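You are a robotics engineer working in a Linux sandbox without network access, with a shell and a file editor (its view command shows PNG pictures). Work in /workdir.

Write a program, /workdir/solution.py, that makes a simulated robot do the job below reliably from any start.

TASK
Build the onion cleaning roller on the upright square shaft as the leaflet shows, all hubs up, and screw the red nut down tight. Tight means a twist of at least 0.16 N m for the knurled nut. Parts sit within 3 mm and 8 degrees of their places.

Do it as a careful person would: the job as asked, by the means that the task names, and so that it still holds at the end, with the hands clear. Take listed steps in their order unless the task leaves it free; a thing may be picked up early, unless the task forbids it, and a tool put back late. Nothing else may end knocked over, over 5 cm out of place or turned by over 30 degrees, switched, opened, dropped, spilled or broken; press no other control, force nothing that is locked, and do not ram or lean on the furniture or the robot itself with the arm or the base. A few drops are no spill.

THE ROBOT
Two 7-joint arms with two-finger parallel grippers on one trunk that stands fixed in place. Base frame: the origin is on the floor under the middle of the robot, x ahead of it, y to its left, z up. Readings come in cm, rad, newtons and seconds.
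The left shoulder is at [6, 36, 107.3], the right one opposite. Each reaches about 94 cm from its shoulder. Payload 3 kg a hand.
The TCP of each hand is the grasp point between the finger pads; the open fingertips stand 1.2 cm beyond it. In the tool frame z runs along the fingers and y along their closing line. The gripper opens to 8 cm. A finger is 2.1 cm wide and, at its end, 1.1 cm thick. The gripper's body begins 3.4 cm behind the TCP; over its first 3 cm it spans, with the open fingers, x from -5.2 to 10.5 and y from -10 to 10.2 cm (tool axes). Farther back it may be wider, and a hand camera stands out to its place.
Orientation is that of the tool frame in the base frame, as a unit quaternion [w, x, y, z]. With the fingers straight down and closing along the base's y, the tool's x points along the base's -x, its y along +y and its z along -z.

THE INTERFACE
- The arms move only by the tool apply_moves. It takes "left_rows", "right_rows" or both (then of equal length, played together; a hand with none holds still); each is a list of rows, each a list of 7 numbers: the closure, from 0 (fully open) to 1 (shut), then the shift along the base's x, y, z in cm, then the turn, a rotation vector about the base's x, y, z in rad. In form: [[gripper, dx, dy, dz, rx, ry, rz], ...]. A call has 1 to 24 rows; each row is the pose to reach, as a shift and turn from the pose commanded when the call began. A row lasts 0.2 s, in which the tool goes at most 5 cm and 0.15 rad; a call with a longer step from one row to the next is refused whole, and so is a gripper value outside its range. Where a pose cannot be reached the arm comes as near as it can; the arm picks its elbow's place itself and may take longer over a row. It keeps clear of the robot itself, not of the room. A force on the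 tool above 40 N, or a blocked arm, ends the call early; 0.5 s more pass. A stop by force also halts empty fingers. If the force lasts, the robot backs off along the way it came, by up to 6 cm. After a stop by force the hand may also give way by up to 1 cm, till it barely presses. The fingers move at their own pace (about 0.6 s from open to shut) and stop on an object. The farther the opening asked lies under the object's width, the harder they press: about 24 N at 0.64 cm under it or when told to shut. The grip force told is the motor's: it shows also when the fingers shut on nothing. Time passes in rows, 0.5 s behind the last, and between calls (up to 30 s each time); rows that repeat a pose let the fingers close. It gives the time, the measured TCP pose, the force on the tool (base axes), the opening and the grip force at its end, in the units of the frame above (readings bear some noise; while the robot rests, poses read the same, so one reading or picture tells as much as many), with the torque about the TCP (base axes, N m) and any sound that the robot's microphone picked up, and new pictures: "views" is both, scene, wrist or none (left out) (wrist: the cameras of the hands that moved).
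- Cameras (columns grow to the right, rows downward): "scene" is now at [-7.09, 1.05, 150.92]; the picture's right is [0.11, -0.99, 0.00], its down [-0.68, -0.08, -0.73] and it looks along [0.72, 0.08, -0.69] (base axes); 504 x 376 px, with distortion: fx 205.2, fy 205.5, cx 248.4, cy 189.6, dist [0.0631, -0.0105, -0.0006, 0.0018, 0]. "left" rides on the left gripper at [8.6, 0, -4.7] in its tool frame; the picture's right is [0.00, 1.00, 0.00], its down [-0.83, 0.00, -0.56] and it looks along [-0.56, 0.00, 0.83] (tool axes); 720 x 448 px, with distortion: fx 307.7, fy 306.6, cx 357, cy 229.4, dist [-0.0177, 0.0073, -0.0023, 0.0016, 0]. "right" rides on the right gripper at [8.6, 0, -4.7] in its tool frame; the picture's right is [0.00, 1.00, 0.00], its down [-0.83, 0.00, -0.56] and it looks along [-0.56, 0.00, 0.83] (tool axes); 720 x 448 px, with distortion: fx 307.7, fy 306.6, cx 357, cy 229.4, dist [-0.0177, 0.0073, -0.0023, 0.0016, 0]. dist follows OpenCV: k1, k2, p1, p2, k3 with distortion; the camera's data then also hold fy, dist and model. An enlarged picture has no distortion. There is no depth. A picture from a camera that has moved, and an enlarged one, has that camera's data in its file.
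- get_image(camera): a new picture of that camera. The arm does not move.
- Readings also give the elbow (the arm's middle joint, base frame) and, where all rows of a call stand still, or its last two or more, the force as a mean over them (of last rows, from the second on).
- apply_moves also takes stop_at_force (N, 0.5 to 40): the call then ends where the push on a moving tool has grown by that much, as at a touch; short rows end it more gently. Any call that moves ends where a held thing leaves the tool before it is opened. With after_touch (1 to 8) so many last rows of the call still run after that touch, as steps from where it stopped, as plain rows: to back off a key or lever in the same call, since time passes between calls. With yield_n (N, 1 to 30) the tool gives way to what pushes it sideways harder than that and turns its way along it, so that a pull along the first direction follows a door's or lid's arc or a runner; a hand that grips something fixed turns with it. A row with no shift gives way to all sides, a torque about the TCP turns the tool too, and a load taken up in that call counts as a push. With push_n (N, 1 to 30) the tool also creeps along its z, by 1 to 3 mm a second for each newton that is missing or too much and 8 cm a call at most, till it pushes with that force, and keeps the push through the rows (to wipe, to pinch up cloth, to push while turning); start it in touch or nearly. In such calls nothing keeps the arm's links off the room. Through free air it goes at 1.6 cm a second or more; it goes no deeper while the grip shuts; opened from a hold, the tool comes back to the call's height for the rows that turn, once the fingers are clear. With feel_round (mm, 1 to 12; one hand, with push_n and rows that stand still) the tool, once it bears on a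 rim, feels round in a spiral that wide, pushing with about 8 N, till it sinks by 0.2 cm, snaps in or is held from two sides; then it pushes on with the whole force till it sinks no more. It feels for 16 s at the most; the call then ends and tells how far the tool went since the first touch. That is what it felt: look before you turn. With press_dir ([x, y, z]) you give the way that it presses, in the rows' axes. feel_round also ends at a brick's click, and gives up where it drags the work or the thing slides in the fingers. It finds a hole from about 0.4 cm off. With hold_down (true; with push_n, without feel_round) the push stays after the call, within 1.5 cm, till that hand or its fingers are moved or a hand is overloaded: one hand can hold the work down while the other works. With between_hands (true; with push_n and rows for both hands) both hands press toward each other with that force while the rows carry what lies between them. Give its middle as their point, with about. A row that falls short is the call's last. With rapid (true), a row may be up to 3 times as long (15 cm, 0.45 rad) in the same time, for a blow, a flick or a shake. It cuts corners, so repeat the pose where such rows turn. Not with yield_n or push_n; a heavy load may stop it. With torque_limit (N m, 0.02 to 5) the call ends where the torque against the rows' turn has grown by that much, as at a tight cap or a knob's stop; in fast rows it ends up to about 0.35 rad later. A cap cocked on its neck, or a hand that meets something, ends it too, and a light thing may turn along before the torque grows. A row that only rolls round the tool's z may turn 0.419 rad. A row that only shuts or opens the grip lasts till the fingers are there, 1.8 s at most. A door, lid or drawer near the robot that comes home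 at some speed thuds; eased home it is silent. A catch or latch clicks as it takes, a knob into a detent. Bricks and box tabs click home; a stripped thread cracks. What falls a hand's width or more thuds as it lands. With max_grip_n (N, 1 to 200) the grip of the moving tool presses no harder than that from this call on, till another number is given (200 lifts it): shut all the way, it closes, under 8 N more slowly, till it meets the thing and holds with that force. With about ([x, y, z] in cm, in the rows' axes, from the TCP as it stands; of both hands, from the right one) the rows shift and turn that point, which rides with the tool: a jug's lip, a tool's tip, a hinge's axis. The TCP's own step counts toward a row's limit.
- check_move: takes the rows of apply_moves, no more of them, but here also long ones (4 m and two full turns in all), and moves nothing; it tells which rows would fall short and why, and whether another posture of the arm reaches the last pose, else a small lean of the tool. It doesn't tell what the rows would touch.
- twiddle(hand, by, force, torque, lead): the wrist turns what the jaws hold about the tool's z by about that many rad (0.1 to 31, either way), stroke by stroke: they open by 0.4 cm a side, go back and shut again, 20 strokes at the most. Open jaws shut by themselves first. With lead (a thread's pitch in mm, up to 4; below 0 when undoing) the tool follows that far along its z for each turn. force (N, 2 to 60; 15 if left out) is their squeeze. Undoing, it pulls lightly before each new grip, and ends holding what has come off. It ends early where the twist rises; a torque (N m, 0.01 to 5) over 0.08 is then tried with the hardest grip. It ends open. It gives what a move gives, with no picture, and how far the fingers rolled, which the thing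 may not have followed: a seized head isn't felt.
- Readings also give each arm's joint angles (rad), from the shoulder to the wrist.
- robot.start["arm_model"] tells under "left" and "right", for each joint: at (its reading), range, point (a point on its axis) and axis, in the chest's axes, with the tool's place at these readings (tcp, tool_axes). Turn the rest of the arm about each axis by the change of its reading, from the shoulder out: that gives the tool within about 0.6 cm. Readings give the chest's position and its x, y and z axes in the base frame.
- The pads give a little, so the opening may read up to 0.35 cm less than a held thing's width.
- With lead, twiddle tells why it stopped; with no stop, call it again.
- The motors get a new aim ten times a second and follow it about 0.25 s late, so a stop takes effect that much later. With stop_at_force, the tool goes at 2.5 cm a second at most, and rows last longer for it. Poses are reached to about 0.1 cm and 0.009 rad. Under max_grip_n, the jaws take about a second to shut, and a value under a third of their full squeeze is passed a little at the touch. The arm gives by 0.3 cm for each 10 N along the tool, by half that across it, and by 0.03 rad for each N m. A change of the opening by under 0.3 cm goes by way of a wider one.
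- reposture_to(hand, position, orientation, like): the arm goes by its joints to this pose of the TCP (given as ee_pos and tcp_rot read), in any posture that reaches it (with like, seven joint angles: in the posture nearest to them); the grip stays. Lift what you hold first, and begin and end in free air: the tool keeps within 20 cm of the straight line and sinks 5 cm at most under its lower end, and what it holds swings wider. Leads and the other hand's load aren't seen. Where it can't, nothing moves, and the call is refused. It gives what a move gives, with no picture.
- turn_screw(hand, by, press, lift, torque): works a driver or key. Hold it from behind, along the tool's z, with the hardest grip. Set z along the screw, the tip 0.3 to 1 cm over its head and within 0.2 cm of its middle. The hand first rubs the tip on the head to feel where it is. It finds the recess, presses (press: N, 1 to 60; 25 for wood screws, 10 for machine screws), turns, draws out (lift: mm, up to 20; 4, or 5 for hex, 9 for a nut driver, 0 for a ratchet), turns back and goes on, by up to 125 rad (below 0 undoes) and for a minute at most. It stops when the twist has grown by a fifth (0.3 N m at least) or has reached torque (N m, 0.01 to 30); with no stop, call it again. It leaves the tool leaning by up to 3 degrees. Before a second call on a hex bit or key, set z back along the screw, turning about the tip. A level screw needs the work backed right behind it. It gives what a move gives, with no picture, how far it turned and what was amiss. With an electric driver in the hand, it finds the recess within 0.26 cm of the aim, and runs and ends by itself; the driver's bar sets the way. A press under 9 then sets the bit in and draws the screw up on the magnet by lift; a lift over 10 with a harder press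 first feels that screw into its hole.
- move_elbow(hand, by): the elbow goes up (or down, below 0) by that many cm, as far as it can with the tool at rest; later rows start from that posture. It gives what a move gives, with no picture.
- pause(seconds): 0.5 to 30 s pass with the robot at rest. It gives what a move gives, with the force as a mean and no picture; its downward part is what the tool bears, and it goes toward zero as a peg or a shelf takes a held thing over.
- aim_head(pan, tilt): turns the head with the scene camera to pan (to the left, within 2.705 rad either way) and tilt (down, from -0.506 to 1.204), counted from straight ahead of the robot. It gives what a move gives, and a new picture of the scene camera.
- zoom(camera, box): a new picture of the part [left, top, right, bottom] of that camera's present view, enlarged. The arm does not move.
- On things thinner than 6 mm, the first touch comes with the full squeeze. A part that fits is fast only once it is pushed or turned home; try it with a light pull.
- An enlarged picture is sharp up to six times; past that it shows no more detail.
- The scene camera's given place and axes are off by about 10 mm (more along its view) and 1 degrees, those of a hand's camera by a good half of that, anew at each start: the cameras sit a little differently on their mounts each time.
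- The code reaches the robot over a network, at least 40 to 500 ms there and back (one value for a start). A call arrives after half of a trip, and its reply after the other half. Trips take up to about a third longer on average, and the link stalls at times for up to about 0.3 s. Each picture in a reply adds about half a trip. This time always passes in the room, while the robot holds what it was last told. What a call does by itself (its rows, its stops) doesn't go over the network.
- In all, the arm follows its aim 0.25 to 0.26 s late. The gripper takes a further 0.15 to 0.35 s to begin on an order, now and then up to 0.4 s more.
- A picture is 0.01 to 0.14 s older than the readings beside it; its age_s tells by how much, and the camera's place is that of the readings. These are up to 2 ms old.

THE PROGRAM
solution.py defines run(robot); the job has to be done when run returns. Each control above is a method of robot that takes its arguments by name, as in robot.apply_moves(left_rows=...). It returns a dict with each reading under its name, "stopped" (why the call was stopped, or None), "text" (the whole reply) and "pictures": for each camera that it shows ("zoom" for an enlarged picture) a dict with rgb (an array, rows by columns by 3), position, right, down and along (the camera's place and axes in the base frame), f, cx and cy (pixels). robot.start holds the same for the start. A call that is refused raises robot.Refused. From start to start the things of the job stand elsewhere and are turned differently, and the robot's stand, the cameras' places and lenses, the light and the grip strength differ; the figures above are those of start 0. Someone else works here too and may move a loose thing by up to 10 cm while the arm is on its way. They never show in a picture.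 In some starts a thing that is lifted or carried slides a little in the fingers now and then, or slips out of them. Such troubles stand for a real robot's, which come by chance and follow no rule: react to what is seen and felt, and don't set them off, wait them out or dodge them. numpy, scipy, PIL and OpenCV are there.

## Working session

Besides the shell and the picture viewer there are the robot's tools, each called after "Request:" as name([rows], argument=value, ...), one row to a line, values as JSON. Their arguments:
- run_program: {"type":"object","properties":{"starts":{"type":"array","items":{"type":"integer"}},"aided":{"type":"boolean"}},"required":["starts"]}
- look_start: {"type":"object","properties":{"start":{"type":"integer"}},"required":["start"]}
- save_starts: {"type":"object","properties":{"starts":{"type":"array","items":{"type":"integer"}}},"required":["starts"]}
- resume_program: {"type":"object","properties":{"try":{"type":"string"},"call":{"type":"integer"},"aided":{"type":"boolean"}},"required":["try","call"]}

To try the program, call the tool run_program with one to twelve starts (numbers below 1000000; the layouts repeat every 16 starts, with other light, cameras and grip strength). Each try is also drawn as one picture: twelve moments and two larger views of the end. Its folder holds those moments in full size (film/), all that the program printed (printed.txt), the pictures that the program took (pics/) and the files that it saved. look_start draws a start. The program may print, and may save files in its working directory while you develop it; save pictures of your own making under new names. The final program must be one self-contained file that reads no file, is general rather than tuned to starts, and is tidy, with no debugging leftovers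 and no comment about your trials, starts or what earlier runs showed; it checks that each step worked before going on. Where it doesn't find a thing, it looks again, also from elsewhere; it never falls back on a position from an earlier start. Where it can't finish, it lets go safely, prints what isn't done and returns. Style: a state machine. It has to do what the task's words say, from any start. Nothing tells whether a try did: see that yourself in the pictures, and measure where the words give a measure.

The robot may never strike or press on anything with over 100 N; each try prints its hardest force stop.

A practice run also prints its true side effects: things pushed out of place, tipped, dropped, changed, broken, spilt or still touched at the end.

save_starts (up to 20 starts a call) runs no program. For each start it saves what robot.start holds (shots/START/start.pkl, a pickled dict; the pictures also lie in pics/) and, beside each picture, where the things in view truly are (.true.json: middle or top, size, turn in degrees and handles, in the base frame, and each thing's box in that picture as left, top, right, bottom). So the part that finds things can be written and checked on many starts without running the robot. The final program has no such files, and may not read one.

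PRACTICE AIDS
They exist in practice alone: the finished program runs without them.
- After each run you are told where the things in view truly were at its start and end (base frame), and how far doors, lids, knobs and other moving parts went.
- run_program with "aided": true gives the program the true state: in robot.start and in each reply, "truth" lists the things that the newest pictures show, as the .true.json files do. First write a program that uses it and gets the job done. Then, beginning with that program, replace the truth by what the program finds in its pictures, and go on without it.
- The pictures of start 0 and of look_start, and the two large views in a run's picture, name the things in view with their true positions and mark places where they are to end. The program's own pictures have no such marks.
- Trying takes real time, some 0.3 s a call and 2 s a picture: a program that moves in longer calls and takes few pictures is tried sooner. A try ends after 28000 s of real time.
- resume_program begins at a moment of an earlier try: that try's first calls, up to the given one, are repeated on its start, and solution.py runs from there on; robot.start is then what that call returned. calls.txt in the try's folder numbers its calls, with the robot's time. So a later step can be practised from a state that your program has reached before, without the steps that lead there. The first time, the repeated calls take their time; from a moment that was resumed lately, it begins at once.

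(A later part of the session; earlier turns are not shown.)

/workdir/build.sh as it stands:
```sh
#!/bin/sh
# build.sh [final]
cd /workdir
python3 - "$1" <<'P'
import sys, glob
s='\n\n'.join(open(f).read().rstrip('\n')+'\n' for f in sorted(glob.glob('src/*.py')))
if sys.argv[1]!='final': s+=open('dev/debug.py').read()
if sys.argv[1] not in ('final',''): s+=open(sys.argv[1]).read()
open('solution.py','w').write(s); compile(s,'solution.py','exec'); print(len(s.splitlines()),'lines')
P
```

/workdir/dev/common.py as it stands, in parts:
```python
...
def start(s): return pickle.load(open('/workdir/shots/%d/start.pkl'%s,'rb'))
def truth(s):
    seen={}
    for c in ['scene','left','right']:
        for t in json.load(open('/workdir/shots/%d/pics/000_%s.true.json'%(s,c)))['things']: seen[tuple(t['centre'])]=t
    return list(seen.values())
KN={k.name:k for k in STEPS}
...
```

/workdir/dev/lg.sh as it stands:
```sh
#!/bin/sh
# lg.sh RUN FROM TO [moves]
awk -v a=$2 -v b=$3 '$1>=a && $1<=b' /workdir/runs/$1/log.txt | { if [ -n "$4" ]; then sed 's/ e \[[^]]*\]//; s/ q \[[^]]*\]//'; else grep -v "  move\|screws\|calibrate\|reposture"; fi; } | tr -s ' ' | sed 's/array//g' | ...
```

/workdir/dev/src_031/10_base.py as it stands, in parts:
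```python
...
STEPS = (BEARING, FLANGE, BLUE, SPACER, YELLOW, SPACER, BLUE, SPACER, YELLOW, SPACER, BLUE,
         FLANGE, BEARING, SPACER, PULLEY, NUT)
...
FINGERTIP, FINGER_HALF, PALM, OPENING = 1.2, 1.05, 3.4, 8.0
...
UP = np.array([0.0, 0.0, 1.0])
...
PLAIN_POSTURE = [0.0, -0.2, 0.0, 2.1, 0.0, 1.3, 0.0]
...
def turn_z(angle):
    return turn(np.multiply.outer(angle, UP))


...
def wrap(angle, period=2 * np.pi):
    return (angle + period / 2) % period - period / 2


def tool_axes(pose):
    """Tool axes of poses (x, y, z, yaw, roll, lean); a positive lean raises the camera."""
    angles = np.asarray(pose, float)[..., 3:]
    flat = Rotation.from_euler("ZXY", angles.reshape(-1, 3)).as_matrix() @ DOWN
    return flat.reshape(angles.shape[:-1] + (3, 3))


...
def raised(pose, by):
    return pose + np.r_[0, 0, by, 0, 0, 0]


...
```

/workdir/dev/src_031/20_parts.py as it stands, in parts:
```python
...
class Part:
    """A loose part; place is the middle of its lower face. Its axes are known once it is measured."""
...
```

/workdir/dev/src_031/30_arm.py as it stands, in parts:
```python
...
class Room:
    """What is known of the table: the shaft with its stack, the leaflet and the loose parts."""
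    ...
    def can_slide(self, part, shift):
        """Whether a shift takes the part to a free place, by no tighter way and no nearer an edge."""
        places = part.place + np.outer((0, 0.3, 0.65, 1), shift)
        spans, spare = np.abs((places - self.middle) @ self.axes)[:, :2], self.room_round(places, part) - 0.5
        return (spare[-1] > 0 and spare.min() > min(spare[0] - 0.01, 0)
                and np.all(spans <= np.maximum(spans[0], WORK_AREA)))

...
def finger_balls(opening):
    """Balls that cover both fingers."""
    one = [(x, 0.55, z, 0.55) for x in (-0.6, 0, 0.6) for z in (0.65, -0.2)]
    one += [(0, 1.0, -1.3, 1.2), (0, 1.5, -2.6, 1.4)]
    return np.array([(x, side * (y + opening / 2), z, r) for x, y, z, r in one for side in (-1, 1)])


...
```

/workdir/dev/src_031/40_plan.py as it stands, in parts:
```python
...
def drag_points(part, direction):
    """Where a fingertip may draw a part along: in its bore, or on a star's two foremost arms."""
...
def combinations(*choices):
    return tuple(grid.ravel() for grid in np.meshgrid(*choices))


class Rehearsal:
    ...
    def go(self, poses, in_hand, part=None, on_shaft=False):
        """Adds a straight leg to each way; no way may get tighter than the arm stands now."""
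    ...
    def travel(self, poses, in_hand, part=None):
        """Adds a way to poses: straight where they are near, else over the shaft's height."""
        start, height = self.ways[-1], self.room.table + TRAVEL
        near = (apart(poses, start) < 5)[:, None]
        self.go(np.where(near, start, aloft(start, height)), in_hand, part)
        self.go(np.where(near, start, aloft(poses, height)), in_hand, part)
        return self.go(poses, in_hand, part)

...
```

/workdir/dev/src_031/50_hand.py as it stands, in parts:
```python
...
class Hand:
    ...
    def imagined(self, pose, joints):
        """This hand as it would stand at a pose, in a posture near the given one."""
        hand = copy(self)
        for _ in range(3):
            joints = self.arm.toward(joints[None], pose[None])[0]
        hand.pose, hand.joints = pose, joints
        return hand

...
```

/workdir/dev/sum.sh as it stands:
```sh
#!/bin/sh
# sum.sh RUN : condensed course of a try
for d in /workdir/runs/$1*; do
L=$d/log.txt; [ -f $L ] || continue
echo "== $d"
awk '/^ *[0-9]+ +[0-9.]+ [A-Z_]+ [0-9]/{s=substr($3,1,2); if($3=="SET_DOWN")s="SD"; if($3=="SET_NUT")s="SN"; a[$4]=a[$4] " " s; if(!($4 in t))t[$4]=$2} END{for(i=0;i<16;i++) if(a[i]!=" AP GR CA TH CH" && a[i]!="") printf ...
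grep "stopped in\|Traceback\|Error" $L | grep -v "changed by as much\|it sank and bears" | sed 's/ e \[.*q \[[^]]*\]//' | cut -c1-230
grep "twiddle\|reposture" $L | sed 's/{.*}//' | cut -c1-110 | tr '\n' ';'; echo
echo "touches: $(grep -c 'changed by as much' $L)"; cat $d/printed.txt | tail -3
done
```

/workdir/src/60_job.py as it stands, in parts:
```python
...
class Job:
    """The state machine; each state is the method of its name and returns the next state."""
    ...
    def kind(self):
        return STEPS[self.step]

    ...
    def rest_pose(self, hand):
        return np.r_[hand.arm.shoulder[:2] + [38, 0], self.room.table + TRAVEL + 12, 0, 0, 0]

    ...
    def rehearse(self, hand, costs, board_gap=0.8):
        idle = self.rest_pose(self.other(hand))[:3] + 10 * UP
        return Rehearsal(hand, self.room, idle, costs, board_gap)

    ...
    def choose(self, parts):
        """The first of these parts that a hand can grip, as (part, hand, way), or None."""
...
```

```bash
cd /workdir; W=260 dev/lg.sh 033_start142 184 275 m | grep -v "plan 0 /" | grep -v "parts\|fit " | awk '($1>=184 && $1<=192) || ($1>=200 && $1<=208) || ($1>=216 && $1<=224) || ($1>=264 && $1<=274)' | cut -c1-260
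```

```text
 184 540.1 plan 1 / 3504 (0.07, ([ 89.07, -31.59, 76.92, 3.44, 0. , 0.4 ]))
 185 615.4 move right 15 {} [88.96, -31.62, 104.46] F [0.4, 0.8, -0.1] w 7.98 
 186 620.0 move right 20 {'stop_at_force': 6} [89.0, -31.55, 94.66] F [-0.4, -0.1, -0.3] w 7.98 
 187 624.6 move right 20 {'stop_at_force': 6} [88.94, -31.52, 84.74] F [-0.1, 0.9, -0.2] w 7.98 
 188 628.0 move right 14 {'stop_at_force': 6} [89.04, -31.61, 78.41] F [0.3, 0.4, 0.9] w 7.98 
 189 631.0 move right 17 {'stop_at_force': 6} [90.68, -35.81, 78.47] F [-0.5, 2.6, 1.1] w 7.98 stopped in row 11 (right hand): the force on the tool changed by as much as was asked; the commanded pose now lies on the row's line, as far along as the tool got 
 190 635.8 move right 21 {} [88.94, -31.6, 104.36] F [-0.1, 0.0, 0.3] w 7.98 
 190 635.8 plan 15 / 150 (1.5, ([ 88.48, -42.21, 99.37, 2.84, 0. , 0.6 ]))
 191 639.5 move right 14 {} [88.54, -42.23, 99.34] F [-0.4, 0.3, -0.1] w 7.98 
 192 639.5 APPROACH 8 yellow star
 200 659.7 plan 1 / 3504 (0.07, ([ 89.08, -31.59, 76.92, 3.44, 0. , 0.4 ]))
 201 723.1 move right 15 {} [89.1, -31.54, 104.47] F [0.2, 0.9, 0.5] w 7.98 
 202 727.8 move right 20 {'stop_at_force': 6} [89.16, -31.61, 94.72] F [0.9, -0.3, 1.3] w 7.98 
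 203 732.4 move right 20 {'stop_at_force': 6} [89.03, -31.64, 84.81] F [0.7, 0.4, -0.6] w 7.98 
 204 735.8 move right 14 {'stop_at_force': 6} [89.06, -31.6, 78.47] F [-0.5, -0.1, -0.4] w 7.98 
 205 738.8 move right 17 {'stop_at_force': 6} [90.74, -35.97, 78.52] F [1.1, 1.1, 0.6] w 7.98 stopped in row 12 (right hand): the force on the tool changed by as much as was asked; the commanded pose now lies on the row's line, as far along as the tool got 
 206 743.6 move right 21 {} [89.07, -31.63, 104.53] F [0.5, 0.3, -0.4] w 7.98 
 206 743.6 plan 15 / 150 (1.5, ([ 88.48, -42.22, 99.37, 2.84, 0. , 0.6 ]))
 207 747.0 move right 12 {} [88.48, -42.05, 99.34] F [-0.3, 0.4, 0.6] w 7.98 
 208 747.0 APPROACH 8 yellow star
 216 766.8 plan 1 / 3504 (0.08, ([ 89.07, -31.61, 76.92, 3.44, -0. , 0.4 ]))
 217 843.7 move right 15 {} [89.0, -31.55, 104.44] F [0.5, -0.8, 0.5] w 7.98 
 218 848.3 move right 20 {'stop_at_force': 6} [89.12, -31.7, 94.62] F [0.0, 0.6, 1.0] w 7.98 
 219 853.0 move right 20 {'stop_at_force': 6} [89.06, -31.62, 84.75] F [-0.1, -0.6, 0.7] w 7.98 
 220 856.4 move right 14 {'stop_at_force': 6} [89.12, -31.68, 78.37] F [0.1, 0.0, -0.3] w 7.98 
 221 859.5 move right 17 {'stop_at_force': 6} [90.78, -36.21, 78.48] F [0.7, 0.3, -0.3] w 7.98 stopped in row 12 (right hand): the force on the tool changed by as much as was asked; the commanded pose now lies on the row's line, as far along as the tool got 
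 222 864.3 move right 21 {} [89.1, -31.63, 104.45] F [0.5, 0.0, 0.2] w 7.98 
 222 864.3 plan 15 / 150 (1.5, ([ 88.47, -42.24, 99.37, 2.84, 0. , 0.6 ]))
 223 867.6 move right 12 {} [88.45, -42.21, 99.43] F [0.4, 0.0, 0.6] w 7.98 
 224 867.6 APPROACH 8 yellow star
 264 1108.1 plan 1 / 3504 (0.07, ([ 89.07, -31.6 , 76.92, 3.44, 0. , 0.4 ]))
 265 1178.7 move right 15 {} [89.16, -31.57, 104.44] F [1.1, 0.2, 0.6] w 7.98 
 266 1183.3 move right 20 {'stop_at_force': 6} [89.08, -31.65, 94.56] F [0.0, -0.2, -0.1] w 7.98 
 267 1187.9 move right 20 {'stop_at_force': 6} [89.04, -31.54, 84.76] F [0.4, -0.1, 0.1] w 7.98 
 268 1191.4 move right 14 {'stop_at_force': 6} [89.18, -31.62, 78.34] F [-0.9, 0.5, -0.4] w 7.98 
 269 1195.4 move right 17 {'stop_at_force': 6} [91.79, -39.05, 78.41] F [1.4, 1.1, 0.4] w 7.98 
 270 1197.4 move right 7 {'stop_at_force': 4} [91.84, -39.06, 77.27] F [0.1, -0.4, 0.2] w 7.98 stopped in row 7 (right hand): the force on the tool changed by as much as was asked; the commanded pose now lies on the row's line, as far along as the tool got 
 271 1202.7 move right 23 {'push_n': 4, 'press_dir': [0, 0, -1]} [89.21, -31.56, 76.95] F [-1.1, -0.7, 3.3] w 7.98 
 272 1207.1 move right 19 {} [89.02, -31.71, 104.21] F [0.5, 0.5, 0.6] w 7.98 
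 272 1207.1 plan 18 / 150 (1.5, ([ 86.97, -39.78, 99.37, 3.14, 0. , 0.6 ]))
 273 1210.5 move right 12 {} [86.88, -39.73, 99.32] F [0.5, 0.7, 0.6] w 7.98 
 274 1210.5 APPROACH 8 yellow star
```

```bash
cd /workdir; for s in 174 190; do dev/sum.sh 033_start$s | cut -c1-250;  W=260 dev/lg.sh 033_start$s 150 260 m | grep -v "plan 0 /" | grep -B8 -A2 "push_n" | cut -c1-230 | head -48; done
```

```text
== /workdir/runs/033_start174
0(0): FI SU AP GR CA TH CH | 4(186): AP AP DR AP GR CA TH CH | 7(364): AP AP GR CA TH CH | 8(408): AP AP DR DR AP AP DR DR DR AP AP DR DR DR AP AP DR AP GR CA TH CH | 15(1013): AP GR CA SN TI CH | 
   2   12.2    reposture_to  None t: 12.2; 342 1125.2    twiddle  None t: 1125.2 | fingers rolled: 16.406 | strokes: 6; 343 1191.3    twiddle  None t: 1191.3 | fingers rolled: 15.708 | strokes: 6; 344 1228.8    twiddle  the twist at the wrist rose to
touches: 3
calls 349 sim 1237.1 real 1516 cpu 341
 163 448.3 fit blue star place [ 91.96 -25.25 73.98] moved [0. 0.04 0. ] turn [ 0. 0. 18.18] score 0.72 3.1
 163 448.3 plan 10 / 3504 (1.05, ([ 84.81, -25.79, 76.88, 3.11, 0. , 0.7 ]))
 164 460.6 move right 10 {} [84.78, -25.69, 104.34] F [0.6, -0.1, 0.5] w 7.98 
 165 465.2 move right 20 {'stop_at_force': 6} [84.7, -25.71, 94.5] F [-0.4, 1.8, 0.0] w 7.98 
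 166 469.8 move right 20 {'stop_at_force': 6} [84.9, -25.68, 84.73] F [-0.8, -0.5, -0.7] w 7.98 
 167 473.1 move right 14 {'stop_at_force': 6} [84.9, -25.82, 78.35] F [0.7, -0.2, 0.0] w 7.98 
 168 477.2 move right 17 {'stop_at_force': 6} [91.73, -29.88, 78.44] F [0.5, 0.3, 0.6] w 7.98 
 169 479.4 move right 8 {'stop_at_force': 4} [91.79, -29.79, 77.2] F [0.1, 0.0, 0.5] w 7.98 
 170 484.6 move right 23 {'push_n': 4, 'press_dir': [0, 0, -1]} [84.91, -25.84, 76.74] F [-0.2, -0.6, 4.2] w 7.97 
 171 489.0 move right 19 {} [84.71, -25.8, 104.11] F [-1.1, 0.1, 0.2] w 7.98 
 171 489.0 plan 22 / 150 (1.5, ([ 84.01, -23.15, 99.29, 3.12, 0. , 0.6 ]))
--
 181 511.6 fit yellow star place [ 92.84 -43.59 73.98] moved [-0. 0.01 0. ] turn [0. 0. 1.18] score 0.80 2.6
 181 511.6 plan 2 / 3504 (0.04, ([ 90.76, -30.74, 76.04, 3.52, 0. , 0.4 ]))
 182 571.8 move right 16 {} [90.81, -30.84, 104.41] F [0.4, 0.1, 0.2] w 7.98 
 183 576.3 move right 20 {'stop_at_force': 6} [90.76, -30.71, 94.53] F [-0.3, -0.3, -0.5] w 7.98 
 184 580.9 move right 20 {'stop_at_force': 6} [90.76, -30.77, 84.56] F [-0.4, -0.5, 0.3] w 7.98 
 185 584.5 move right 15 {'stop_at_force': 6} [90.84, -30.82, 77.5] F [-0.7, 0.1, 0.0] w 7.98 
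 186 587.3 move right 11 {'stop_at_force': 6} [90.85, -35.73, 77.43] F [1.1, 0.2, 1.3] w 7.98 
 187 588.9 move right 7 {'stop_at_force': 4} [90.77, -35.74, 76.99] F [1.8, 0.4, 1.3] w 7.98 stopped in row 5 (right hand): the force on the tool changed by as much as was asked; the commanded pose now lies on the row's line, as f
 188 593.1 move right 18 {'push_n': 4, 'press_dir': [0, 0, -1]} [90.77, -30.71, 75.52] F [-1.5, -0.7, 3.2] w 7.98 
 189 597.6 move right 20 {} [90.77, -30.75, 104.27] F [0.2, 0.3, -0.3] w 7.98 
 189 597.6 plan 17 / 150 (1.12, ([ 88.32, -41.4 , 99.29, 3.21, 0. , 0.6 ]))
--
 199 620.8 fit yellow star place [ 92.85 -43.59 73.98] moved [0.01 0.06 0. ] turn [0. 0. 1.06] score 0.80 2.7
 199 620.8 plan 2 / 3504 (0.05, ([ 90.8 , -30.74, 76.04, 3.51, 0. , 0.4 ]))
 200 673.6 move right 16 {} [90.78, -30.85, 104.25] F [0.2, 0.0, -0.5] w 7.98 
 201 678.2 move right 20 {'stop_at_force': 6} [90.78, -30.72, 94.42] F [-0.9, 0.2, 1.3] w 7.98 
 202 682.8 move right 20 {'stop_at_force': 6} [90.75, -30.7, 84.42] F [-0.9, 0.1, -0.1] w 7.98 
 203 686.4 move right 15 {'stop_at_force': 6} [90.82, -30.67, 77.52] F [-0.4, 0.2, 0.4] w 7.98 
 204 689.3 move right 12 {'stop_at_force': 6} [90.87, -35.76, 77.43] F [-0.1, 1.0, 0.4] w 7.98 
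 205 691.4 move right 7 {'stop_at_force': 4} [90.82, -35.74, 76.62] F [0.6, 0.8, 0.0] w 7.98 stopped in row 7 (right hand): the force on the tool changed by as much as was asked; the commanded pose now lies on the row's line, as f
 206 695.5 move right 18 {'push_n': 4, 'press_dir': [0, 0, -1]} [90.89, -30.75, 76.24] F [0.3, -0.8, 4.4] w 7.98 
 207 699.9 move right 19 {} [90.8, -30.74, 104.18] F [0.7, -0.5, -0.4] w 7.98 
 207 699.9 plan 17 / 150 (1.11, ([ 88.38, -41.43, 99.29, 3.21, 0. , 0.6 ]))
--
 215 722.3 plan 2 / 4 (1.1, ([ 63.74, -17.26, 96.98, 2.55, 0. , 0.75]))
 215 722.3 plan 1 / 3504 (0.09, ([ 93.15, -26.33, 76.08, 3.52, 0. , 0.6 ]))
 216 753.2 move right 15 {} [93.05, -26.39, 104.36] F [-0.6, 0.3, -1.4] w 7.98 
 217 757.8 move right 20 {'stop_at_force': 6} [93.2, -26.37, 94.43] F [-0.1, 0.2, 0.5] w 7.98 
 218 762.4 move right 20 {'stop_at_force': 6} [93.22, -26.33, 84.52] F [0.5, 0.2, 0.0] w 7.98 
 219 766.0 move right 15 {'stop_at_force': 6} [93.12, -26.37, 77.55] F [-1.2, 0.0, 0.5] w 7.98 
 220 768.8 move right 11 {'stop_at_force': 6} [93.06, -31.32, 77.58] F [-0.6, 0.1, -0.1] w 7.98 
 221 770.7 move right 7 {'stop_at_force': 4} [93.16, -31.28, 76.39] F [0.1, 0.3, 0.0] w 7.98 
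 222 774.9 move right 18 {'push_n': 4, 'press_dir': [0, 0, -1]} [93.22, -26.45, 76.34] F [0.8, -1.6, 3.6] w 7.98 
 223 779.3 move right 19 {} [93.23, -26.21, 104.05] F [0.3, 0.1, -0.6] w 7.98 
 223 779.3 plan 15 / 150 (1.5, ([ 88.3 , -36.46, 99.29, 3.22, 0. , 0.6 ]))
== /workdir/runs/033_start190
0(0): FI SU AP GR CA TH CH | 4(197): AP AP DR AP GR CA TH CH | 5(309): AP AP AP GR CA TH CH | 8(425): AP AP DR DR AP AP DR DR DR AP AP DR DR DR AP AP DR AP GR CA TH CH | 15(1040): AP GR CA SN TI CH | 
 341 1144.1    twiddle  None t: 1144.1 | fingers rolled: 18.675 | strokes: 7; 342 1208.6    twiddle  None t: 1208.6 | fingers rolled: 15.882 | strokes: 6; 343 1234.7    twiddle  the twist at the wrist rose to the torque asked for t: 1234.7 | fingers 
touches: 3
calls 348 sim 1244.0 real 1463 cpu 317
 161 466.0 fit blue star place [ 92.01 -25.22 74. ] moved [-0. -0.06 0. ] turn [ 0. 0. 18.27] score 0.76 2.6
 161 466.0 plan 1 / 3504 (0.73, ([ 84.71, -25.76, 76.89, 3.11, 0. , 0.8 ]))
 162 477.8 move right 11 {} [84.67, -25.7, 104.48] F [-0.2, -0.3, 0.3] w 7.93 
 163 482.5 move right 20 {'stop_at_force': 6} [84.74, -25.64, 94.7] F [0.8, 0.7, -0.3] w 7.93 
 164 487.2 move right 20 {'stop_at_force': 6} [84.64, -25.76, 84.83] F [0.1, 0.1, 0.6] w 7.93 
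 165 490.8 move right 14 {'stop_at_force': 6} [84.61, -25.83, 78.41] F [-0.3, -0.3, 0.9] w 7.93 
 166 495.1 move right 18 {'stop_at_force': 6} [91.69, -29.72, 78.47] F [0.7, 0.4, 1.1] w 7.93 
 167 497.4 move right 8 {'stop_at_force': 4} [91.66, -29.77, 77.11] F [-0.8, 0.0, 0.7] w 7.93 
 168 502.7 move right 23 {'push_n': 4, 'press_dir': [0, 0, -1]} [84.71, -25.79, 76.76] F [-0.5, -0.4, 3.0] w 7.93 
 169 507.2 move right 19 {} [84.84, -25.71, 104.29] F [0.3, 0.0, -0.1] w 7.93 
 169 507.2 plan 22 / 150 (1.5, ([ 84.01, -23.1 , 99.31, 3.11, 0. , 0.6 ]))
--
 179 531.5 fit yellow star place [ 92.89 -43.54 74. ] moved [-0. -0. 0.] turn [0. 0. 1.13] score 0.84 3.0
 179 531.5 plan 2 / 3504 (0.07, ([ 90.84, -30.68, 76.06, 3.51, 0. , 0.4 ]))
 180 592.8 move right 16 {} [90.77, -30.82, 104.29] F [-0.2, 0.0, 0.5] w 7.93 
 181 597.5 move right 20 {'stop_at_force': 6} [90.95, -30.64, 94.43] F [0.1, 0.1, 0.3] w 7.93 
 182 602.2 move right 20 {'stop_at_force': 6} [90.85, -30.68, 84.51] F [0.7, 0.3, 0.7] w 7.93 
 183 605.9 move right 15 {'stop_at_force': 6} [90.82, -30.7, 77.53] F [-0.4, 0.0, 0.8] w 7.93 
 184 608.9 move right 11 {'stop_at_force': 6} [90.81, -35.66, 77.48] F [0.4, 0.1, 0.4] w 7.93 
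 185 610.9 move right 7 {'stop_at_force': 4} [90.85, -35.67, 76.85] F [0.6, 0.2, -0.3] w 7.93 stopped in row 7 (right hand): the force on the tool changed by as much as was asked; the commanded pose now lies on the row's line, as 
 186 615.2 move right 18 {'push_n': 4, 'press_dir': [0, 0, -1]} [90.82, -30.75, 75.53] F [-3.8, -2.4, 5.7] w 7.92 
 187 619.9 move right 20 {} [91.02, -30.53, 104.03] F [-0.3, -0.5, -0.4] w 7.93 
 187 619.9 plan 16 / 150 (1.03, ([ 88.35, -41.38, 99.31, 3.21, 0. , 0.6 ]))
--
 197 644.3 fit yellow star place [ 92.89 -42.42 74. ] moved [0. 0.03 0. ] turn [0. 0. 0.86] score 0.84 2.0
 197 644.3 plan 4 / 3504 (0.31, ([ 90.88, -29.55, 76.06, 3.51, 0. , 0.4 ]))
 198 695.1 move right 16 {} [90.88, -29.58, 104.4] F [-0.1, 0.3, -0.5] w 7.93 
 199 699.9 move right 20 {'stop_at_force': 6} [90.83, -29.63, 94.44] F [-0.3, -0.2, 0.2] w 7.93 
 200 704.6 move right 20 {'stop_at_force': 6} [90.88, -29.52, 84.48] F [0.1, -0.7, 0.1] w 7.93 
 201 708.3 move right 15 {'stop_at_force': 6} [90.86, -29.52, 77.56] F [-0.5, -0.8, -0.4] w 7.93 
 202 711.4 move right 12 {'stop_at_force': 6} [90.83, -34.54, 77.62] F [-0.9, -0.4, 0.0] w 7.93 
 203 713.8 move right 8 {'stop_at_force': 4} [90.89, -34.49, 76.33] F [0.2, 0.1, 0.8] w 7.93 
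 204 718.1 move right 18 {'push_n': 4, 'press_dir': [0, 0, -1]} [90.92, -29.6, 76.26] F [0.2, -1.8, 3.2] w 7.98 
 205 722.6 move right 19 {} [90.8, -29.48, 103.97] F [-0.6, -0.1, -0.5] w 7.92 
 205 722.6 plan 18 / 150 (1.16, ([ 88.39, -40.25, 99.31, 3.21, 0. , 0.6 ]))
--
 213 746.4 plan 3 / 5 (0.2, ([ 64.01, -17.43, 96.75, 2.85, 0. , 0.15]))
 213 746.4 plan 1 / 3504 (0.31, ([ 88.98, -26.98, 76.89, 2.81, 0. , 0.8 ]))
 214 757.6 move right 11 {} [88.98, -26.9, 104.3] F [-0.7, -0.4, 0.5] w 7.92 
 215 762.3 move right 20 {'stop_at_force': 6} [88.95, -26.92, 94.65] F [0.6, -0.4, -0.3] w 7.92 
 216 767.0 move right 20 {'stop_at_force': 6} [88.93, -26.91, 84.74] F [0.3, 0.1, -0.1] w 7.92 
 217 770.6 move right 14 {'stop_at_force': 6} [89.04, -27.01, 78.43] F [-0.4, 0.0, 0.2] w 7.92 
 218 774.7 move right 17 {'stop_at_force': 6} [94.11, -33.16, 78.35] F [0.1, 0.1, -0.1] w 7.92 
 219 776.8 move right 7 {'stop_at_force': 4} [94.1, -33.08, 77.16] F [-0.2, 0.6, -0.6] w 7.92 
 220 782.1 move right 23 {'push_n': 4, 'press_dir': [0, 0, -1]} [88.97, -26.98, 76.61] F [0.6, -0.4, 4.9] w 7.93 
 221 786.7 move right 19 {} [88.93, -26.98, 104.35] F [0.7, 1.3, 0.4] w 7.92 
 221 786.7 plan 17 / 150 (1.5, ([ 86.63, -31.75, 99.31, 2.51, 0. , 0.6 ]))
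```

```bash
cd /workdir; dev/sum.sh 033_start158 | cut -c1-700; W=200 dev/lg.sh 033_start158 30 100 | grep -v " plan " | head -70; cat dev/show.py | head -40
```

```text
== /workdir/runs/033_start158
0(0): FI SU AP GR CA TH CH | 1(87): AP GR CA CA CH CH SU AP DR DR DR AP AP DR DR DR DR AP GR CA TH CH | 4(551): AP AP DR AP AP DR AP GR CA TH CH | 7(791): AP AP GR CA TH CH | 8(832): AP AP DR DR AP AP DR DR DR AP AP DR AP GR CA TH CH | 11(1165): AP AP DR DR DR AP AP DR DR DR DR DR DR DR DR SU AP AP DR DR DR DR DR DR DR DR SU AP AP DR DR DR DR DR | 
  43  106.4    move right 17 {} [63.93, -17.42, 103.19] stopped in row 16 (right hand): the held thing left the tool; the commanded pose is now the measured one thud, thud
 308 1057.7    move right 19 {} [80.68, -27.99, 78.13] stopped in row 4 (right hand): the arm was blocked; the commanded pose is now the measured one 
   2   12.4    reposture_to  None t: 12.4;  59  141.4    reposture_to  None t: 141.4;  84  257.1    reposture_to  None t: 257.1; 104  358.0    reposture_to  None t: 358.0; 260  838.7    reposture_to  None t: 838.7; 358 1172.5    reposture_to  None t: 1172.5 | stops so far: 1; 397 1467.7    reposture_to  None t: 1467.7 | stops so far: 1; 422 1649.3    reposture_to  None t: 1649.3 | stops so far: 1; 431 1732.8    reposture_to  None t: 1732.8 | stops so far: 1; 456 1973.7    reposture_to  None t: 1973.7 | stops so far: 1;
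touches: 4
Not done: drag did not succeed. Still to fit: end flange, ball bearing, white spacer, drive pulley, knurled nut.
calls 486 sim 2205.1 real 3191 cpu 1585
 30 76.9 fit ball bearing place [ 64.11 -17.35 100.88] moved [0.01 0.07 0.21] turn [ 0.9 -0.18 0.09] score 0.69 1.4
 30 76.9 THREAD 0 ball bearing
 34 86.2 CHECK 0 ball bearing
 36 87.9 fit ball bearing place [ 64.11 -17.47 76.73] moved [ 0.06 -0.04 0.16] turn [0. 0. 0.] score 0.64 1.3
 36 87.9 colour 1.0
 36 87.9 APPROACH 1 end flange
 38 94.0 parts [] 0.2
 38 94.0 fit end flange place [ 54.28 -25.41 73.97] moved [0.03 0.03 0. ] turn [ 0. 0. 18.41] score 0.74 1.7
 38 94.0 GRIP 1 end flange
 42 102.7 CARRY 1 end flange
 43 106.4 CARRY 1 end flange
 44 107.6 CHECK 1 end flange
 46 108.9 fit end flange place [ 64. -17.49 77.54] moved [-0.05 -0.06 -0.23] turn [ 0. 0. -2.06] score 0.33 1.2
 46 108.9 colour 0.12439789
 47 108.9 fit end flange place [ 64.16 -17.55 97.04] moved [ 0.11 -0.12 0.37] turn [15.52 29.39 7.65] score 0.30 1.4
 47 108.9 CHECK 1 end flange
 49 114.9 fit end flange place [ 63.99 -17.49 77.58] moved [-0.06 -0.06 -0.19] turn [0. 0. 8.08] score 0.38 1.4
 49 114.9 colour 0.3340938
 50 114.9 fit end flange place [ 63.31 -17.22 96.02] moved [-0.74 0.22 -0.64] turn [-22.76 27.05 24.15] score 0.32 1.4
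 50 114.9 SURVEY 1 end flange
 53 124.3 parts [('yellow', 92.9, -43.5, 0.96), ('yellow', 90.1, -11.3, 0.95), ('blue', 91.9, -25.2, 0.92), ('blue', 81.0, -28.5, 0.91), ('blue', 77.8, -13.7, 0.89), ('end', 59.0, -21.1, 0.83)] 1.4
 55 128.3 parts [('ball', 44.0, -17.8, 1.2), ('blue', 80.8, -28.6, 0.94), ('blue', 77.7, -13.8, 0.93), ('white', 37.4, -17.6, 0.92), ('white', 40.7, -8.4, 0.92), ('white', 47.9, -10.5, 0.92), ('end', 
 57 132.9 parts [('ball', 44.0, -17.7, 1.12), ('drive', 33.9, -38.4, 1.0), ('knurled', 35.9, -25.6, 1.0), ('white', 40.8, -8.3, 0.91), ('white', 54.5, -14.9, 0.91), ('white', 31.8, -10.9, 0.91), ('whi
 57 132.9 find_board [ 65.75 -37.25 73.97 4.63] 1.7
 57 132.9 APPROACH 1 end flange
 60 143.2 DRAG 1 end flange
 62 149.4 parts [('white', 54.5, -15.0, 0.91), ('end', 59.5, -21.2, 0.63)] 0.3
 62 149.4 fit end flange place [ 59.3 -20.93 73.97] moved [-0.15 0.3 0. ] turn [ 0. 0. 14.17] score 0.55 1.7
 62 149.4 fit end flange place [ 59.27 -21.01 74.63] moved [-0.18 0.23 0.06] turn [-3.48 4.83 18.06] score 0.57 1.7
 62 149.4 DRAG 1 end flange
 82 222.7 parts [('white', 54.5, -15.0, 0.92), ('end', 59.4, -21.1, 0.88)] 0.3
 82 222.7 fit end flange place [ 59.32 -20.99 74.01] moved [-0.11 0.11 0. ] turn [ 0. 0. 15.68] score 0.57 1.8
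 82 222.7 fit end flange place [ 59.32 -21.07 74.75] moved [-0.1 0.03 0.14] turn [-7.93 1.83 17.21] score 0.60 1.7
 82 222.7 DRAG 1 end flange
 87 264.1 parts [('white', 48.2, -10.7, 0.92), ('white', 54.5, -15.1, 0.92), ('end', 59.6, -21.1, 0.85)] 0.3
 87 264.1 fit white spacer place [ 54.57 -15.1 73.97] moved [ 0.04 -0. 0. ] turn [0. 0. 0.] score 0.87 1.1
 97 305.3 parts [('white', 48.2, -10.6, 0.91), ('white', 52.3, -7.7, 0.91)] 0.3
 97 305.3 APPROACH 1 end flange
 100 316.1 APPROACH 1 end flange
 100 316.1 DRAG 1 end flange
import cv2,numpy as np,pickle,sys
ims=[]
for arg in sys.argv[1:]:
    run,ns=arg.split(':'); ns=[int(a) for a in ns.split(',')]
    L=pickle.load(open(f'/workdir/runs/{run}/log.pkl','rb')); seen=set()
    for e in L:
        if 'pic' in e and e['n'] in ns and e['n'] not in seen:
            seen.add(e['n']); im=cv2.imdecode(e['pic']['png'],1)[...,::-1]; im=cv2.resize(np.ascontiguousarray(im),(480,299),interpolation=cv2.INTER_AREA); cv2.putText(im,run[9:]+':'+str(e['n']),(5,20),0,0.7,(0,0,255),2); ims.append(im)
while len(ims)%3 and len(ims)>3: ims.append(ims[0]*0)
cv2.imwrite('/workdir/v/tmp.png',np.vstack([np.hstack(ims[i:i+3]) for i in range(0,len(ims),3)]))
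```

```bash
cd /workdir; cat dev/mock.py; cat dev/resume2.py; cat dev/drop.py
```

```text
"""Kinematic dry run of the state machine: mock.py [jitter seed] layouts"""
from common import *
L=pickle.load(open('/workdir/dev/layouts.pkl','rb'))
class R: pass
def dry(s,seed=0,step=None,x=0,y=0,mode=0):
    r=R(); r.start=start(s); job=Job(r); P,B=L[s]; P=P.copy(); P[2]=74; B=B.copy(); B[2]=74
    rng=np.random.default_rng(seed*100+s)
    room=job.room=Room(P,B); room.yaw=0
    true=[Part(KN[t['name']],np.r_[t['centre'][:2],74.],1,turn_z(np.radians(t['yaw']))) for t in truth(s)]
    if seed:
        room.parts=true
        for p in true:
            p.axes=turn_z(rng.uniform(0,7))
            for _ in range(20):
                q=p.place+np.r_[rng.uniform(-4,4,2),0]
                if room.can_slide(p,q-p.place) and np.linalg.norm(q-P)>10: p.place=q; break
    worst=[9,9]; out=[]
    for h in job.hands:
        h.shaft=P,room.yaw
        def play(poses,h=h,**o):
            for p in poses:
                J=h.joints[None]
                for _ in range(2): J=h.arm.toward(J,p[None])
                h.joints=J[0]; c,rad=h.arm.balls(J,finger_balls(h.opening))
                b=(room.board_distance(c)-rad).min(); sl=h.arm.slack(J,p[None])[0]
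                if os.environ.get('V') and (b<-0.05 or sl<-.11): print(job._s,job.step,h.name,p,J[0],h.arm.forward(J)[0][0])
                if b<-0.05 or sl<-.11: out.append('!%s:%s(b%.1f s%.2f)'%(job._s,h.name[0],b,sl)) if not out or not out[-1].startswith('!') else 0
                worst[0]=min(worst[0],b); worst[1]=min(worst[1],sl)
            if 'push_n' in o and job._s=='drag': job._t.place=job._t.place+(poses[-1]-h.pose)[:3]; out.append('by%s'%(poses[-1]-h.pose)[:2].round(1)); job._t.axes=job._t.tilt.T@job._t.axes; job._t.place[2]=74
            h.pose=h.measured=np.array(poses[-1]); h.opening=OPENING*(1-h.closure)
            if h.closure==1: h.opening=6 if job._s=='turn_over' else 2*job.kind.grip_radius-.1
            return True
        def unwind(h=h):
            h.joints=h.imagined(h.pose,np.array(PLAIN_POSTURE)).joints; out.append('U')
        h.unwind=unwind; h.play=play; h.look=lambda:None
    def inspect(part,view):
        t=min(true,key=lambda t:np.linalg.norm(t.place-part.place)+9*(t.kind is not part.kind)); job._t=t
        n=Part(t.kind,t.place.copy(),1,t.axes); room.parts=distinct([n],[p for p in room.parts if p is not part]); return n
    job.inspect=job.relist=inspect; job.measure_held=lambda:None
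    def survey():
        deep, wide = ((0, 21), (-10, 27), (10, 29))[(job.tries[State.SURVEY] - 1) % 3]
        for side in (-1,0,1):
            spot=room.middle + deep * room.back + side * wide * np.cross(room.back, UP)
            job.use(job.by_distance(spot)[0]); job.look_down_at(spot,42)
        room.parts=[Part(t.kind,t.place.copy(),1) for t in true]; return State.APPROACH
    job.survey=survey
    def fos():
        true.remove(job._t); return Part(job.kind,room.on_shaft(job.seat),axes=np.eye(3))
    job.find_on_shaft=fos
    def tighten(): job.fitted=True; job.let_go(); return State.CHECK
    job.tighten=tighten
    for st in State:
        n=st.name.lower()
        if hasattr(job,n):
            def g(f=getattr(job,n),n=n):
                job._s=n
                if n in('drag','set_down') or n=='survey' and job.step: out.append('%s%d%s'%(n.upper(),job.step,str(job.to_drag[0][0].place[:2].round())+job.to_drag[0][1].name[0] if n=='drag' else ''))
                if os.environ.get('V') and n in('approach','carry','drag'): print(n,job.step,job.hand.name,job.hand.pose,job.hand.joints)
                if n=='approach' and job.tries[State.APPROACH]>1: out.append('A%d'%job.step)
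                if n=='grip' and job.contact[5]>.35: out.append('%d:%s%.2f'%(job.step,job.part.place[:2].round(),job.contact[5]))
                if n=='turn_over': out.append('TURN%s%s->%s'%(job.hand.name[0],job.contact[[0,1,3]].round(1),job.tipping[-1][[0,1,3]].round(1))); job._t.place=np.r_[job.tipping[-1][:2],74.]; job._t.axes=np.eye(3)
                return f()
            setattr(job,n,g)
    t0=time.time(); job._s='start'; job.use(job.by_distance(P)[0])
    if step is not None:
        for k in STEPS[:step]: true.remove(min((t for t in true if t.kind is k),key=lambda t:np.linalg.norm(t.place-P)))
        t=min((t for t in true if t.kind is STEPS[step]),key=lambda t:np.linalg.norm(t.place-P)); t.place=np.r_[x,y,74.]
        if mode&2: d=(t.place-P)/np.linalg.norm(t.place-P); t.place[2]+=.6; t.axes=turn(np.cross(UP,d)*.18)@t.axes
        if mode&1: t.axes=t.axes@DOWN
        true[:]=[u for u in true if u is t or np.linalg.norm(u.place-t.place)>u.kind.radius+t.kind.radius and (u.kind is not t.kind)]
        job.step=step; room.stack=job.seat; room.stack_radius=max([2.9]+[k.radius for k in STEPS[:step]]); out.append('%d@%d,%d'%(step,x,y))
        def check(): return State.DONE
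        job.check=check
    try: job.run(State.SURVEY); res='ok'
    except Stuck as e: res='**STUCK %d %s**'%(job.step,e)
    print(s,seed,res,round(time.time()-t0),np.array(worst),' '.join(out),flush=True)
if __name__=='__main__':
    for a in sys.argv[1:]:
        dry(*map(int,a.split(':')))
# resume2.py RUN:CALL[:more_steps] ...  -> builds solution.py that goes on from whichever checkpoint matches
import sys, glob, pickle, base64, zlib, os, re, numpy as np
cks=[]
for a in sys.argv[1:]:
    if a.endswith('.py'): continue
    run,n,*more=a.split(':'); n=int(n); d='/workdir/runs/'+run
    ck=pickle.load(open(d+'/ck.pkl','rb'))[n]; st=pickle.load(open(d+'/first.pkl','rb'))
    t=[float(l.split()[1]) for l in open(d+'/log.txt') if l[:4].strip()==str(n)][-1]
    cks.append((t,n,ck,st,int(more[0]) if more else 1)); print(run,n,t,pickle.loads(ck)['state'],pickle.loads(ck)['step'])
blob=base64.b64encode(zlib.compress(pickle.dumps(cks))).decode()
code='''
import base64, zlib
_cks = _pk.loads(zlib.decompress(base64.b64decode("%s"))); _ST = [None]
_init = Job.__init__; _jrun = Job.run
def _i(self, robot):
    def off(c):
        k = _pk.loads(c[2]); return sum(np.linalg.norm(h['pose'][:3] - robot.start[n + '_ee_pos']) for n, h in zip(HANDS, k['hands'])) + abs(c[0] - (robot.start.get('t') or c[0]))
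    t, n, _ck, _st, more = min(_cks, key=off); _ck = _pk.loads(_ck); _ST[0] = _ck['state']
    robot.start = {**_st, **{k: v for k, v in robot.start.items() if k not in ('pictures', 'arm_model')}}
    for p in _st['pictures'].values(): p['rgb'] = np.zeros(p['shape'], 'u1')
    _init(self, robot); _N[0] = n; _STOP[0] = _ck['step'] + more
    _pk.dump({**_st, 'pictures': {c: {k: v for k, v in p.items() if k != 'rgb'} for c, p in _st['pictures'].items()}}, open('first.pkl', 'wb'))
    for h, d in zip(self.hands, _ck['hands']): h.__dict__.update(d); h.read(robot.start)
    self.hand = self.hands[HANDS.index(_ck['hand'])]; self.step = _ck['step']; self.held = _ck['held']; self.__dict__.update(_ck['extra'])
    self.room = Room(None, np.zeros(4)); self.room.__dict__.update(_ck['room'])
    self.room.parts = [Part({k.name: k for k in STEPS}[k], p, s) for k, p, s in _ck['parts']]
Job.__init__ = _i
Job.run = lambda self: _jrun(self, State[_ST[0].upper()])
'''%blob
for a in sys.argv[1:]:
    if a.endswith('.py'): code+=open(a).read()
open('/tmp/extra.py','w').write(code); os.system('/workdir/build.sh /tmp/extra.py')


# ---- DROP HARNESS (practice only) ----
_RNG = np.random.default_rng(int(_time.time() * 1e3) % 2**31)
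_DROPPED = set(); _P = [0.45]; _KINDS = [None]
_spy_get = _Spy.__getattr__
def _get(s, name):
    call = _spy_get(s, name)
    if name != 'apply_moves': return call
    def g(**kw):
        job = _JOB[0]
        if job is not None and job._state == 'carry' and job.step not in _DROPPED and job.step >= 1 and job.held is not None:
            h = job.hand; rows = np.array(kw[h.name + '_rows']); xy = h.pose[:2] + rows[:, 1:3]
            d = np.linalg.norm(xy - job.room.foot[:2], axis=1)
            if d[-1] < 2 and len(rows) > 6:
                _DROPPED.add(job.step)
                if _RNG.random() < _P[0] and (_KINDS[0] is None or job.kind in _KINDS[0]):
                    k = int(np.argmax(d < _RNG.uniform(1, 12)))
                    rows[k:, 0] = 1 - (job.opening + 0.5) / 8
                    kw[h.name + '_rows'] = rows.tolist(); _say('FORCED DROP', job.step, job.kind.name, 'at', round(d[k], 1))
        return call(**kw)
    return g
_Spy.__getattr__ = _get
TRIES[State.SURVEY] = 4
```

```bash
cd /workdir; cp -r src dev/src_033; python3 dev/show.py 033_start158:62,82,361; W=230 dev/lg.sh 033_start158 300 312 m | cut -c1-230 | grep -v "plan 0"
```

```text
 300 1019.9 parts [('yellow', 92.8, -35.4, 0.91)] 0.3
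 300 1019.9 fit yellow star place [ 92.87 -35.45 73.97] moved [ 0.09 -0.02 0. ] turn [0. 0. 1.37] score 0.82 2.3
 300 1019.9 plan 3 / 5 (1.46, ([ 64.01, -17.41, 96.71, 2.5 , 0. , 0.15]))
 300 1019.9 plan 1 / 3504 (0.14, ([ 80.7 , -27.97, 75.92, 3.67, -0. , 0.2 ]))
 301 1032.7 move right 19 {} [80.59, -28.0, 104.34] F [0.2, 0.7, 0.8] w 7.98 
 302 1037.2 move right 20 {'stop_at_force': 6} [80.65, -27.97, 94.32] F [-0.1, 1.3, -0.3] w 7.98 
 303 1041.8 move right 20 {'stop_at_force': 6} [80.7, -28.03, 84.4] F [0.0, 0.0, -0.7] w 7.98 
 304 1045.3 move right 15 {'stop_at_force': 6} [80.85, -28.21, 77.42] F [-0.1, 0.5, -0.3] w 7.98 
 305 1049.3 move right 17 {'stop_at_force': 6} [87.57, -31.94, 77.36] F [-0.3, -0.1, 0.9] w 7.98 
 306 1051.1 move right 7 {'stop_at_force': 4} [87.69, -31.89, 76.8] F [0.0, 0.7, 0.9] w 7.99 stopped in row 6 (right hand): the force on the tool changed by as much as was asked; the commanded pose now lies on the row's line, as f
 307 1056.3 move right 23 {'push_n': 4, 'press_dir': [0, 0, -1]} [80.8, -28.22, 76.74] F [1.8, 0.6, 4.2] w 7.99 
 308 1057.7 move right 19 {} [80.68, -27.99, 78.13] F [-0.5, 0.1, -1.0] w 7.98 stopped in row 4 (right hand): the arm was blocked; the commanded pose is now the measured one 
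 308 1057.7 plan 22 / 150 (0.67, ([ 85.03, -34.64, 99.28, 3.38, 0. , 0.6 ]))
 309 1062.7 move right 20 {} [85.04, -34.62, 99.34] F [0.0, 0.2, -0.3] w 7.98 
 310 1062.7 parts [('yellow', 85.8, -31.9, 0.92)] 0.3
 310 1062.7 APPROACH 8 yellow star
 310 1062.7 plan 14 / 19 (1.13, ([ 64.02, -17.4 , 96.71, 2.33, 0. , 0.15]))
 311 1068.7 move right 20 {} [84.98, -31.17, 90.24] F [0.2, 0.2, -0.4] w 4.56 
 312 1070.2 move right 5 {} [84.94, -31.16, 83.03] F [-1.0, -0.1, -0.4] w 4.56 
```

View /workdir/v/tmp.png

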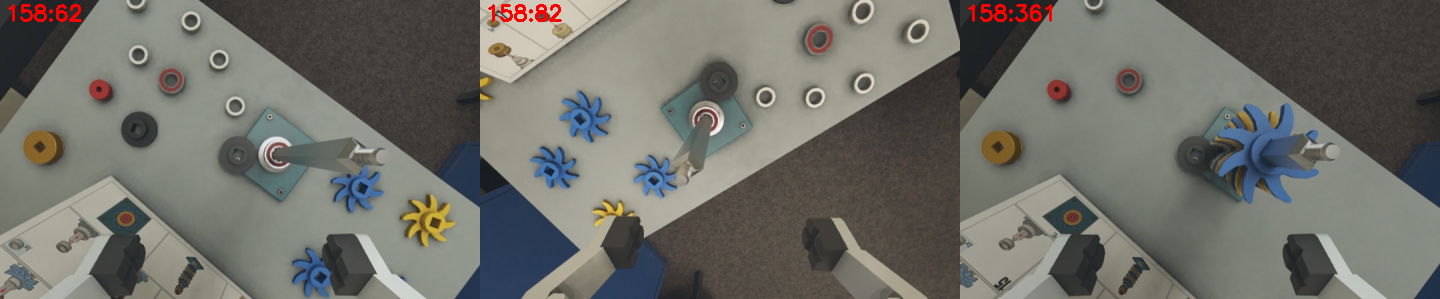

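```bash
cd /workdir; cat dev/common.py; cat > dev/t51.py <<'P'
"""which plate places can be gripped / stroked, with and without negative leans"""
from common import *
import common
L=pickle.load(open('/workdir/dev/layouts.pkl','rb'))
class R: pass
def setup(s,step):
    r=R(); r.start=start(s); job=Job(r); P,B=L[s]; P=P.copy(); P[2]=74; B=B.copy(); B[2]=74
    room=job.room=Room(P,B); room.yaw=0
    true=[Part(KN[t['name']],np.r_[t['centre'][:2],74.],1,turn_z(np.radians(t['yaw']))) for t in truth(s)]
    for k in STEPS[:step+1]: true.remove(min((t for t in true if t.kind is k),key=lambda t:np.linalg.norm(t.place-P)))
    room.parts=true; job.step=step; room.stack=job.seat; room.stack_radius=max([2.9]+[k.radius for k in STEPS[:step]])
    for h in job.hands:
        h.shaft=P,0; p=job.rest_pose(h); p[3]=min(h.yaws(0.1),key=lambda y:abs(wrap(y)))
        g=h.imagined(p,np.array(PLAIN_POSTURE)); g=h.imagined(p,g.joints); h.pose=h.measured=p; h.joints=g.joints
    job.hand=job.hands[0]
    return job
def stroke(job,hand,part,shift,leans_,rolls_):
    fingers=finger_balls(OPENING)
    yaws,leans,sides,rolls=combinations(hand.yaws(0.2),leans_,(-1,1),rolls_)
    def tp(point):
        ang=np.c_[0*yaws,0*yaws,0*yaws,yaws,rolls*sides,leans]; tools=tool_axes(ang)
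        tip=np.c_[np.sign(leans)*(0.15-FINGER_HALF),sides*(OPENING/2+0.55),FINGERTIP+0*sides]
        ang[:,:3]=point-np.einsum("nij,nj->ni",tools,tip); return ang
    poses=np.concatenate([tp(p) for p in drag_points(part,shift)]); ends=poses+np.r_[shift,0,0,0]
    reh=job.rehearse(hand,np.abs(poses[:,5]),0.1).travel(raised(ends,1.5),fingers,part)
    for pose in (raised(poses,1.5),poses,ends): reh.go(pose,fingers,part)
    return len(reh.alive)
for a in sys.argv[1:]:
    s,step,d=a.split(':'); s=int(s); step=int(step); d=float(d); job=setup(s,step); room=job.room; out=[]
    for k in range(8):
        u=turn_z(k*np.pi/4)@room.back; part=Part(job.kind,room.foot+u*d+UP*1.0,1,np.eye(3)); room.parts.append(part); job.part=part
        g=job.choose([part]) is not None
        res=[]
        for ls,rs in ((np.linspace(.2,.9,8),(0,)),((-.2,-.3,-.4,-.5),(0,)),):
            n=0
            for da in (0,.7,-.7,1.2,-1.2):
                sh=turn_z(da)@u*5
                if not room.can_slide(part,sh): continue
                n=sum(stroke(job,h,part,sh,ls,rs) for h in job.hands)
                if n: break
            res.append(n)
        out.append('%s%s'%('G' if g else '-',res)); room.parts.remove(part)
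    print(a,job.kind.name,' '.join(out),flush=True)
P
cd dev; export OMP_NUM_THREADS=1 OPENBLAS_NUM_THREADS=1; (timeout 550 python3 t51.py 0:1:5.6 0:3:4.3 0:11:5.6 0:9:4.3 0:14:5.3 0:15:4.3 > /tmp/a.txt &  timeout 550 python3 t51.py 14:1:5.6 14:3:4.3 14:11:5.6 14:9:4.3 14:14:5.3 14:15:4.3 > /tmp/b.txt; wait); cat /tmp/a.txt /tmp/b.txt
```

```text
import sys, glob, pickle, json, time, types, os
import numpy as np, cv2
np.set_printoptions(precision=2, suppress=True, linewidth=170)
src=''.join(open(f).read()+'\n\n' for f in sorted(glob.glob('/workdir/src/*.py')))
S=types.ModuleType('S'); sys.modules['S']=S; exec(compile(src,'S','exec'),S.__dict__)
globals().update({k:v for k,v in S.__dict__.items() if not k.startswith('__')})
def start(s): return pickle.load(open('/workdir/shots/%d/start.pkl'%s,'rb'))
def truth(s):
    seen={}
    for c in ['scene','left','right']:
        for t in json.load(open('/workdir/shots/%d/pics/000_%s.true.json'%(s,c)))['things']: seen[tuple(t['centre'])]=t
    return list(seen.values())
KN={k.name:k for k in STEPS}
def rgb(log): return np.clip(np.exp(log)-10,0,255).astype('u1')
def sheet(ims,cols,out='/workdir/v/a.png'):
    h=max(i.shape[0] for i in ims); w=max(i.shape[1] for i in ims); rows=(len(ims)+cols-1)//cols
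    M=np.zeros((rows*h,cols*w,3),np.uint8)
    for k,i in enumerate(ims): M[k//cols*h:k//cols*h+i.shape[0],k%cols*w:k%cols*w+i.shape[1]]=i
    cv2.imwrite(out,M[...,::-1])
def draw(view,kind,place,axes,hidden=None,col=(0,255,0)):
    im=np.ascontiguousarray(view.picture['rgb']).copy()
    if im.mean()<90: im=np.clip(im*1.5,0,255).astype('u1')
    if hidden is not None: im[hidden]=im[hidden]//2+np.array([60,0,60],'u1')
    eye=axes.T@(view.place-place)
    point,tangent,face,wall=np.moveaxis(OUTLINES[kind],1,0)
    vis=np.zeros(len(point),bool)
    for n in (face,wall): vis|=n@eye>np.sum(point*n,-1)+0.1
    for u in view.project(point[vis]@axes.T+place): cv2.circle(im,(int(u[0]*16),int(u[1]*16)),20,col,-1,cv2.LINE_AA,4)
    return im
def log(run):
    d=glob.glob('/workdir/runs/%s*'%run)[0]
    return pickle.load(open(d+'/log.pkl','rb'))
def vw(e):
    p=dict(e['pic']); p['rgb']=cv2.imdecode(p.pop('png'),1); return View(p,e['mount'])
def tr(e,name,place):
    c=[t for t in e['truth'] or [] if t['name']==name]
    return min(c,key=lambda t:np.linalg.norm(np.array(t['centre'])-place)) if c else None
0:1:5.6 end flange -[0, 0] G[0, 0] G[0, 0] G[57, 27] G[163, 55] G[152, 43] G[91, 31] G[11, 4]
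0:3:4.3 white spacer -[0, 0] -[0, 0] -[0, 0] -[0, 0] -[0, 0] -[0, 0] -[0, 0] -[0, 0]
0:11:5.6 end flange -[0, 0] -[2, 0] -[4, 0] -[4, 0] -[5, 0] -[6, 0] -[4, 0] -[2, 0]
0:9:4.3 white spacer -[0, 0] -[0, 0] -[0, 0] -[0, 0] -[0, 0] -[0, 0] -[0, 0] -[0, 0]
0:14:5.3 drive pulley -[0, 0] -[0, 0] -[0, 0] -[0, 0] -[0, 0] -[0, 0] -[0, 0] -[0, 0]
14:1:5.6 end flange G[18, 3] G[27, 0] -[1, 0] G[37, 22] G[155, 37] G[173, 46] G[84, 16] G[31, 17]
14:3:4.3 white spacer -[0, 0] -[0, 0] -[0, 0] -[0, 0] -[0, 0] -[0, 0] -[0, 0] -[0, 0]
14:11:5.6 end flange -[0, 0] -[2, 0] -[0, 0] -[2, 0] -[7, 0] -[9, 0] -[3, 0] -[0, 0]
14:9:4.3 white spacer -[0, 0] -[0, 0] -[0, 0] -[0, 0] -[0, 0] -[0, 0] -[0, 0] -[0, 0]
14:14:5.3 drive pulley -[0, 0] -[0, 0] -[0, 0] -[0, 0] -[0, 0] -[0, 0] -[0, 0] -[0, 0]
```

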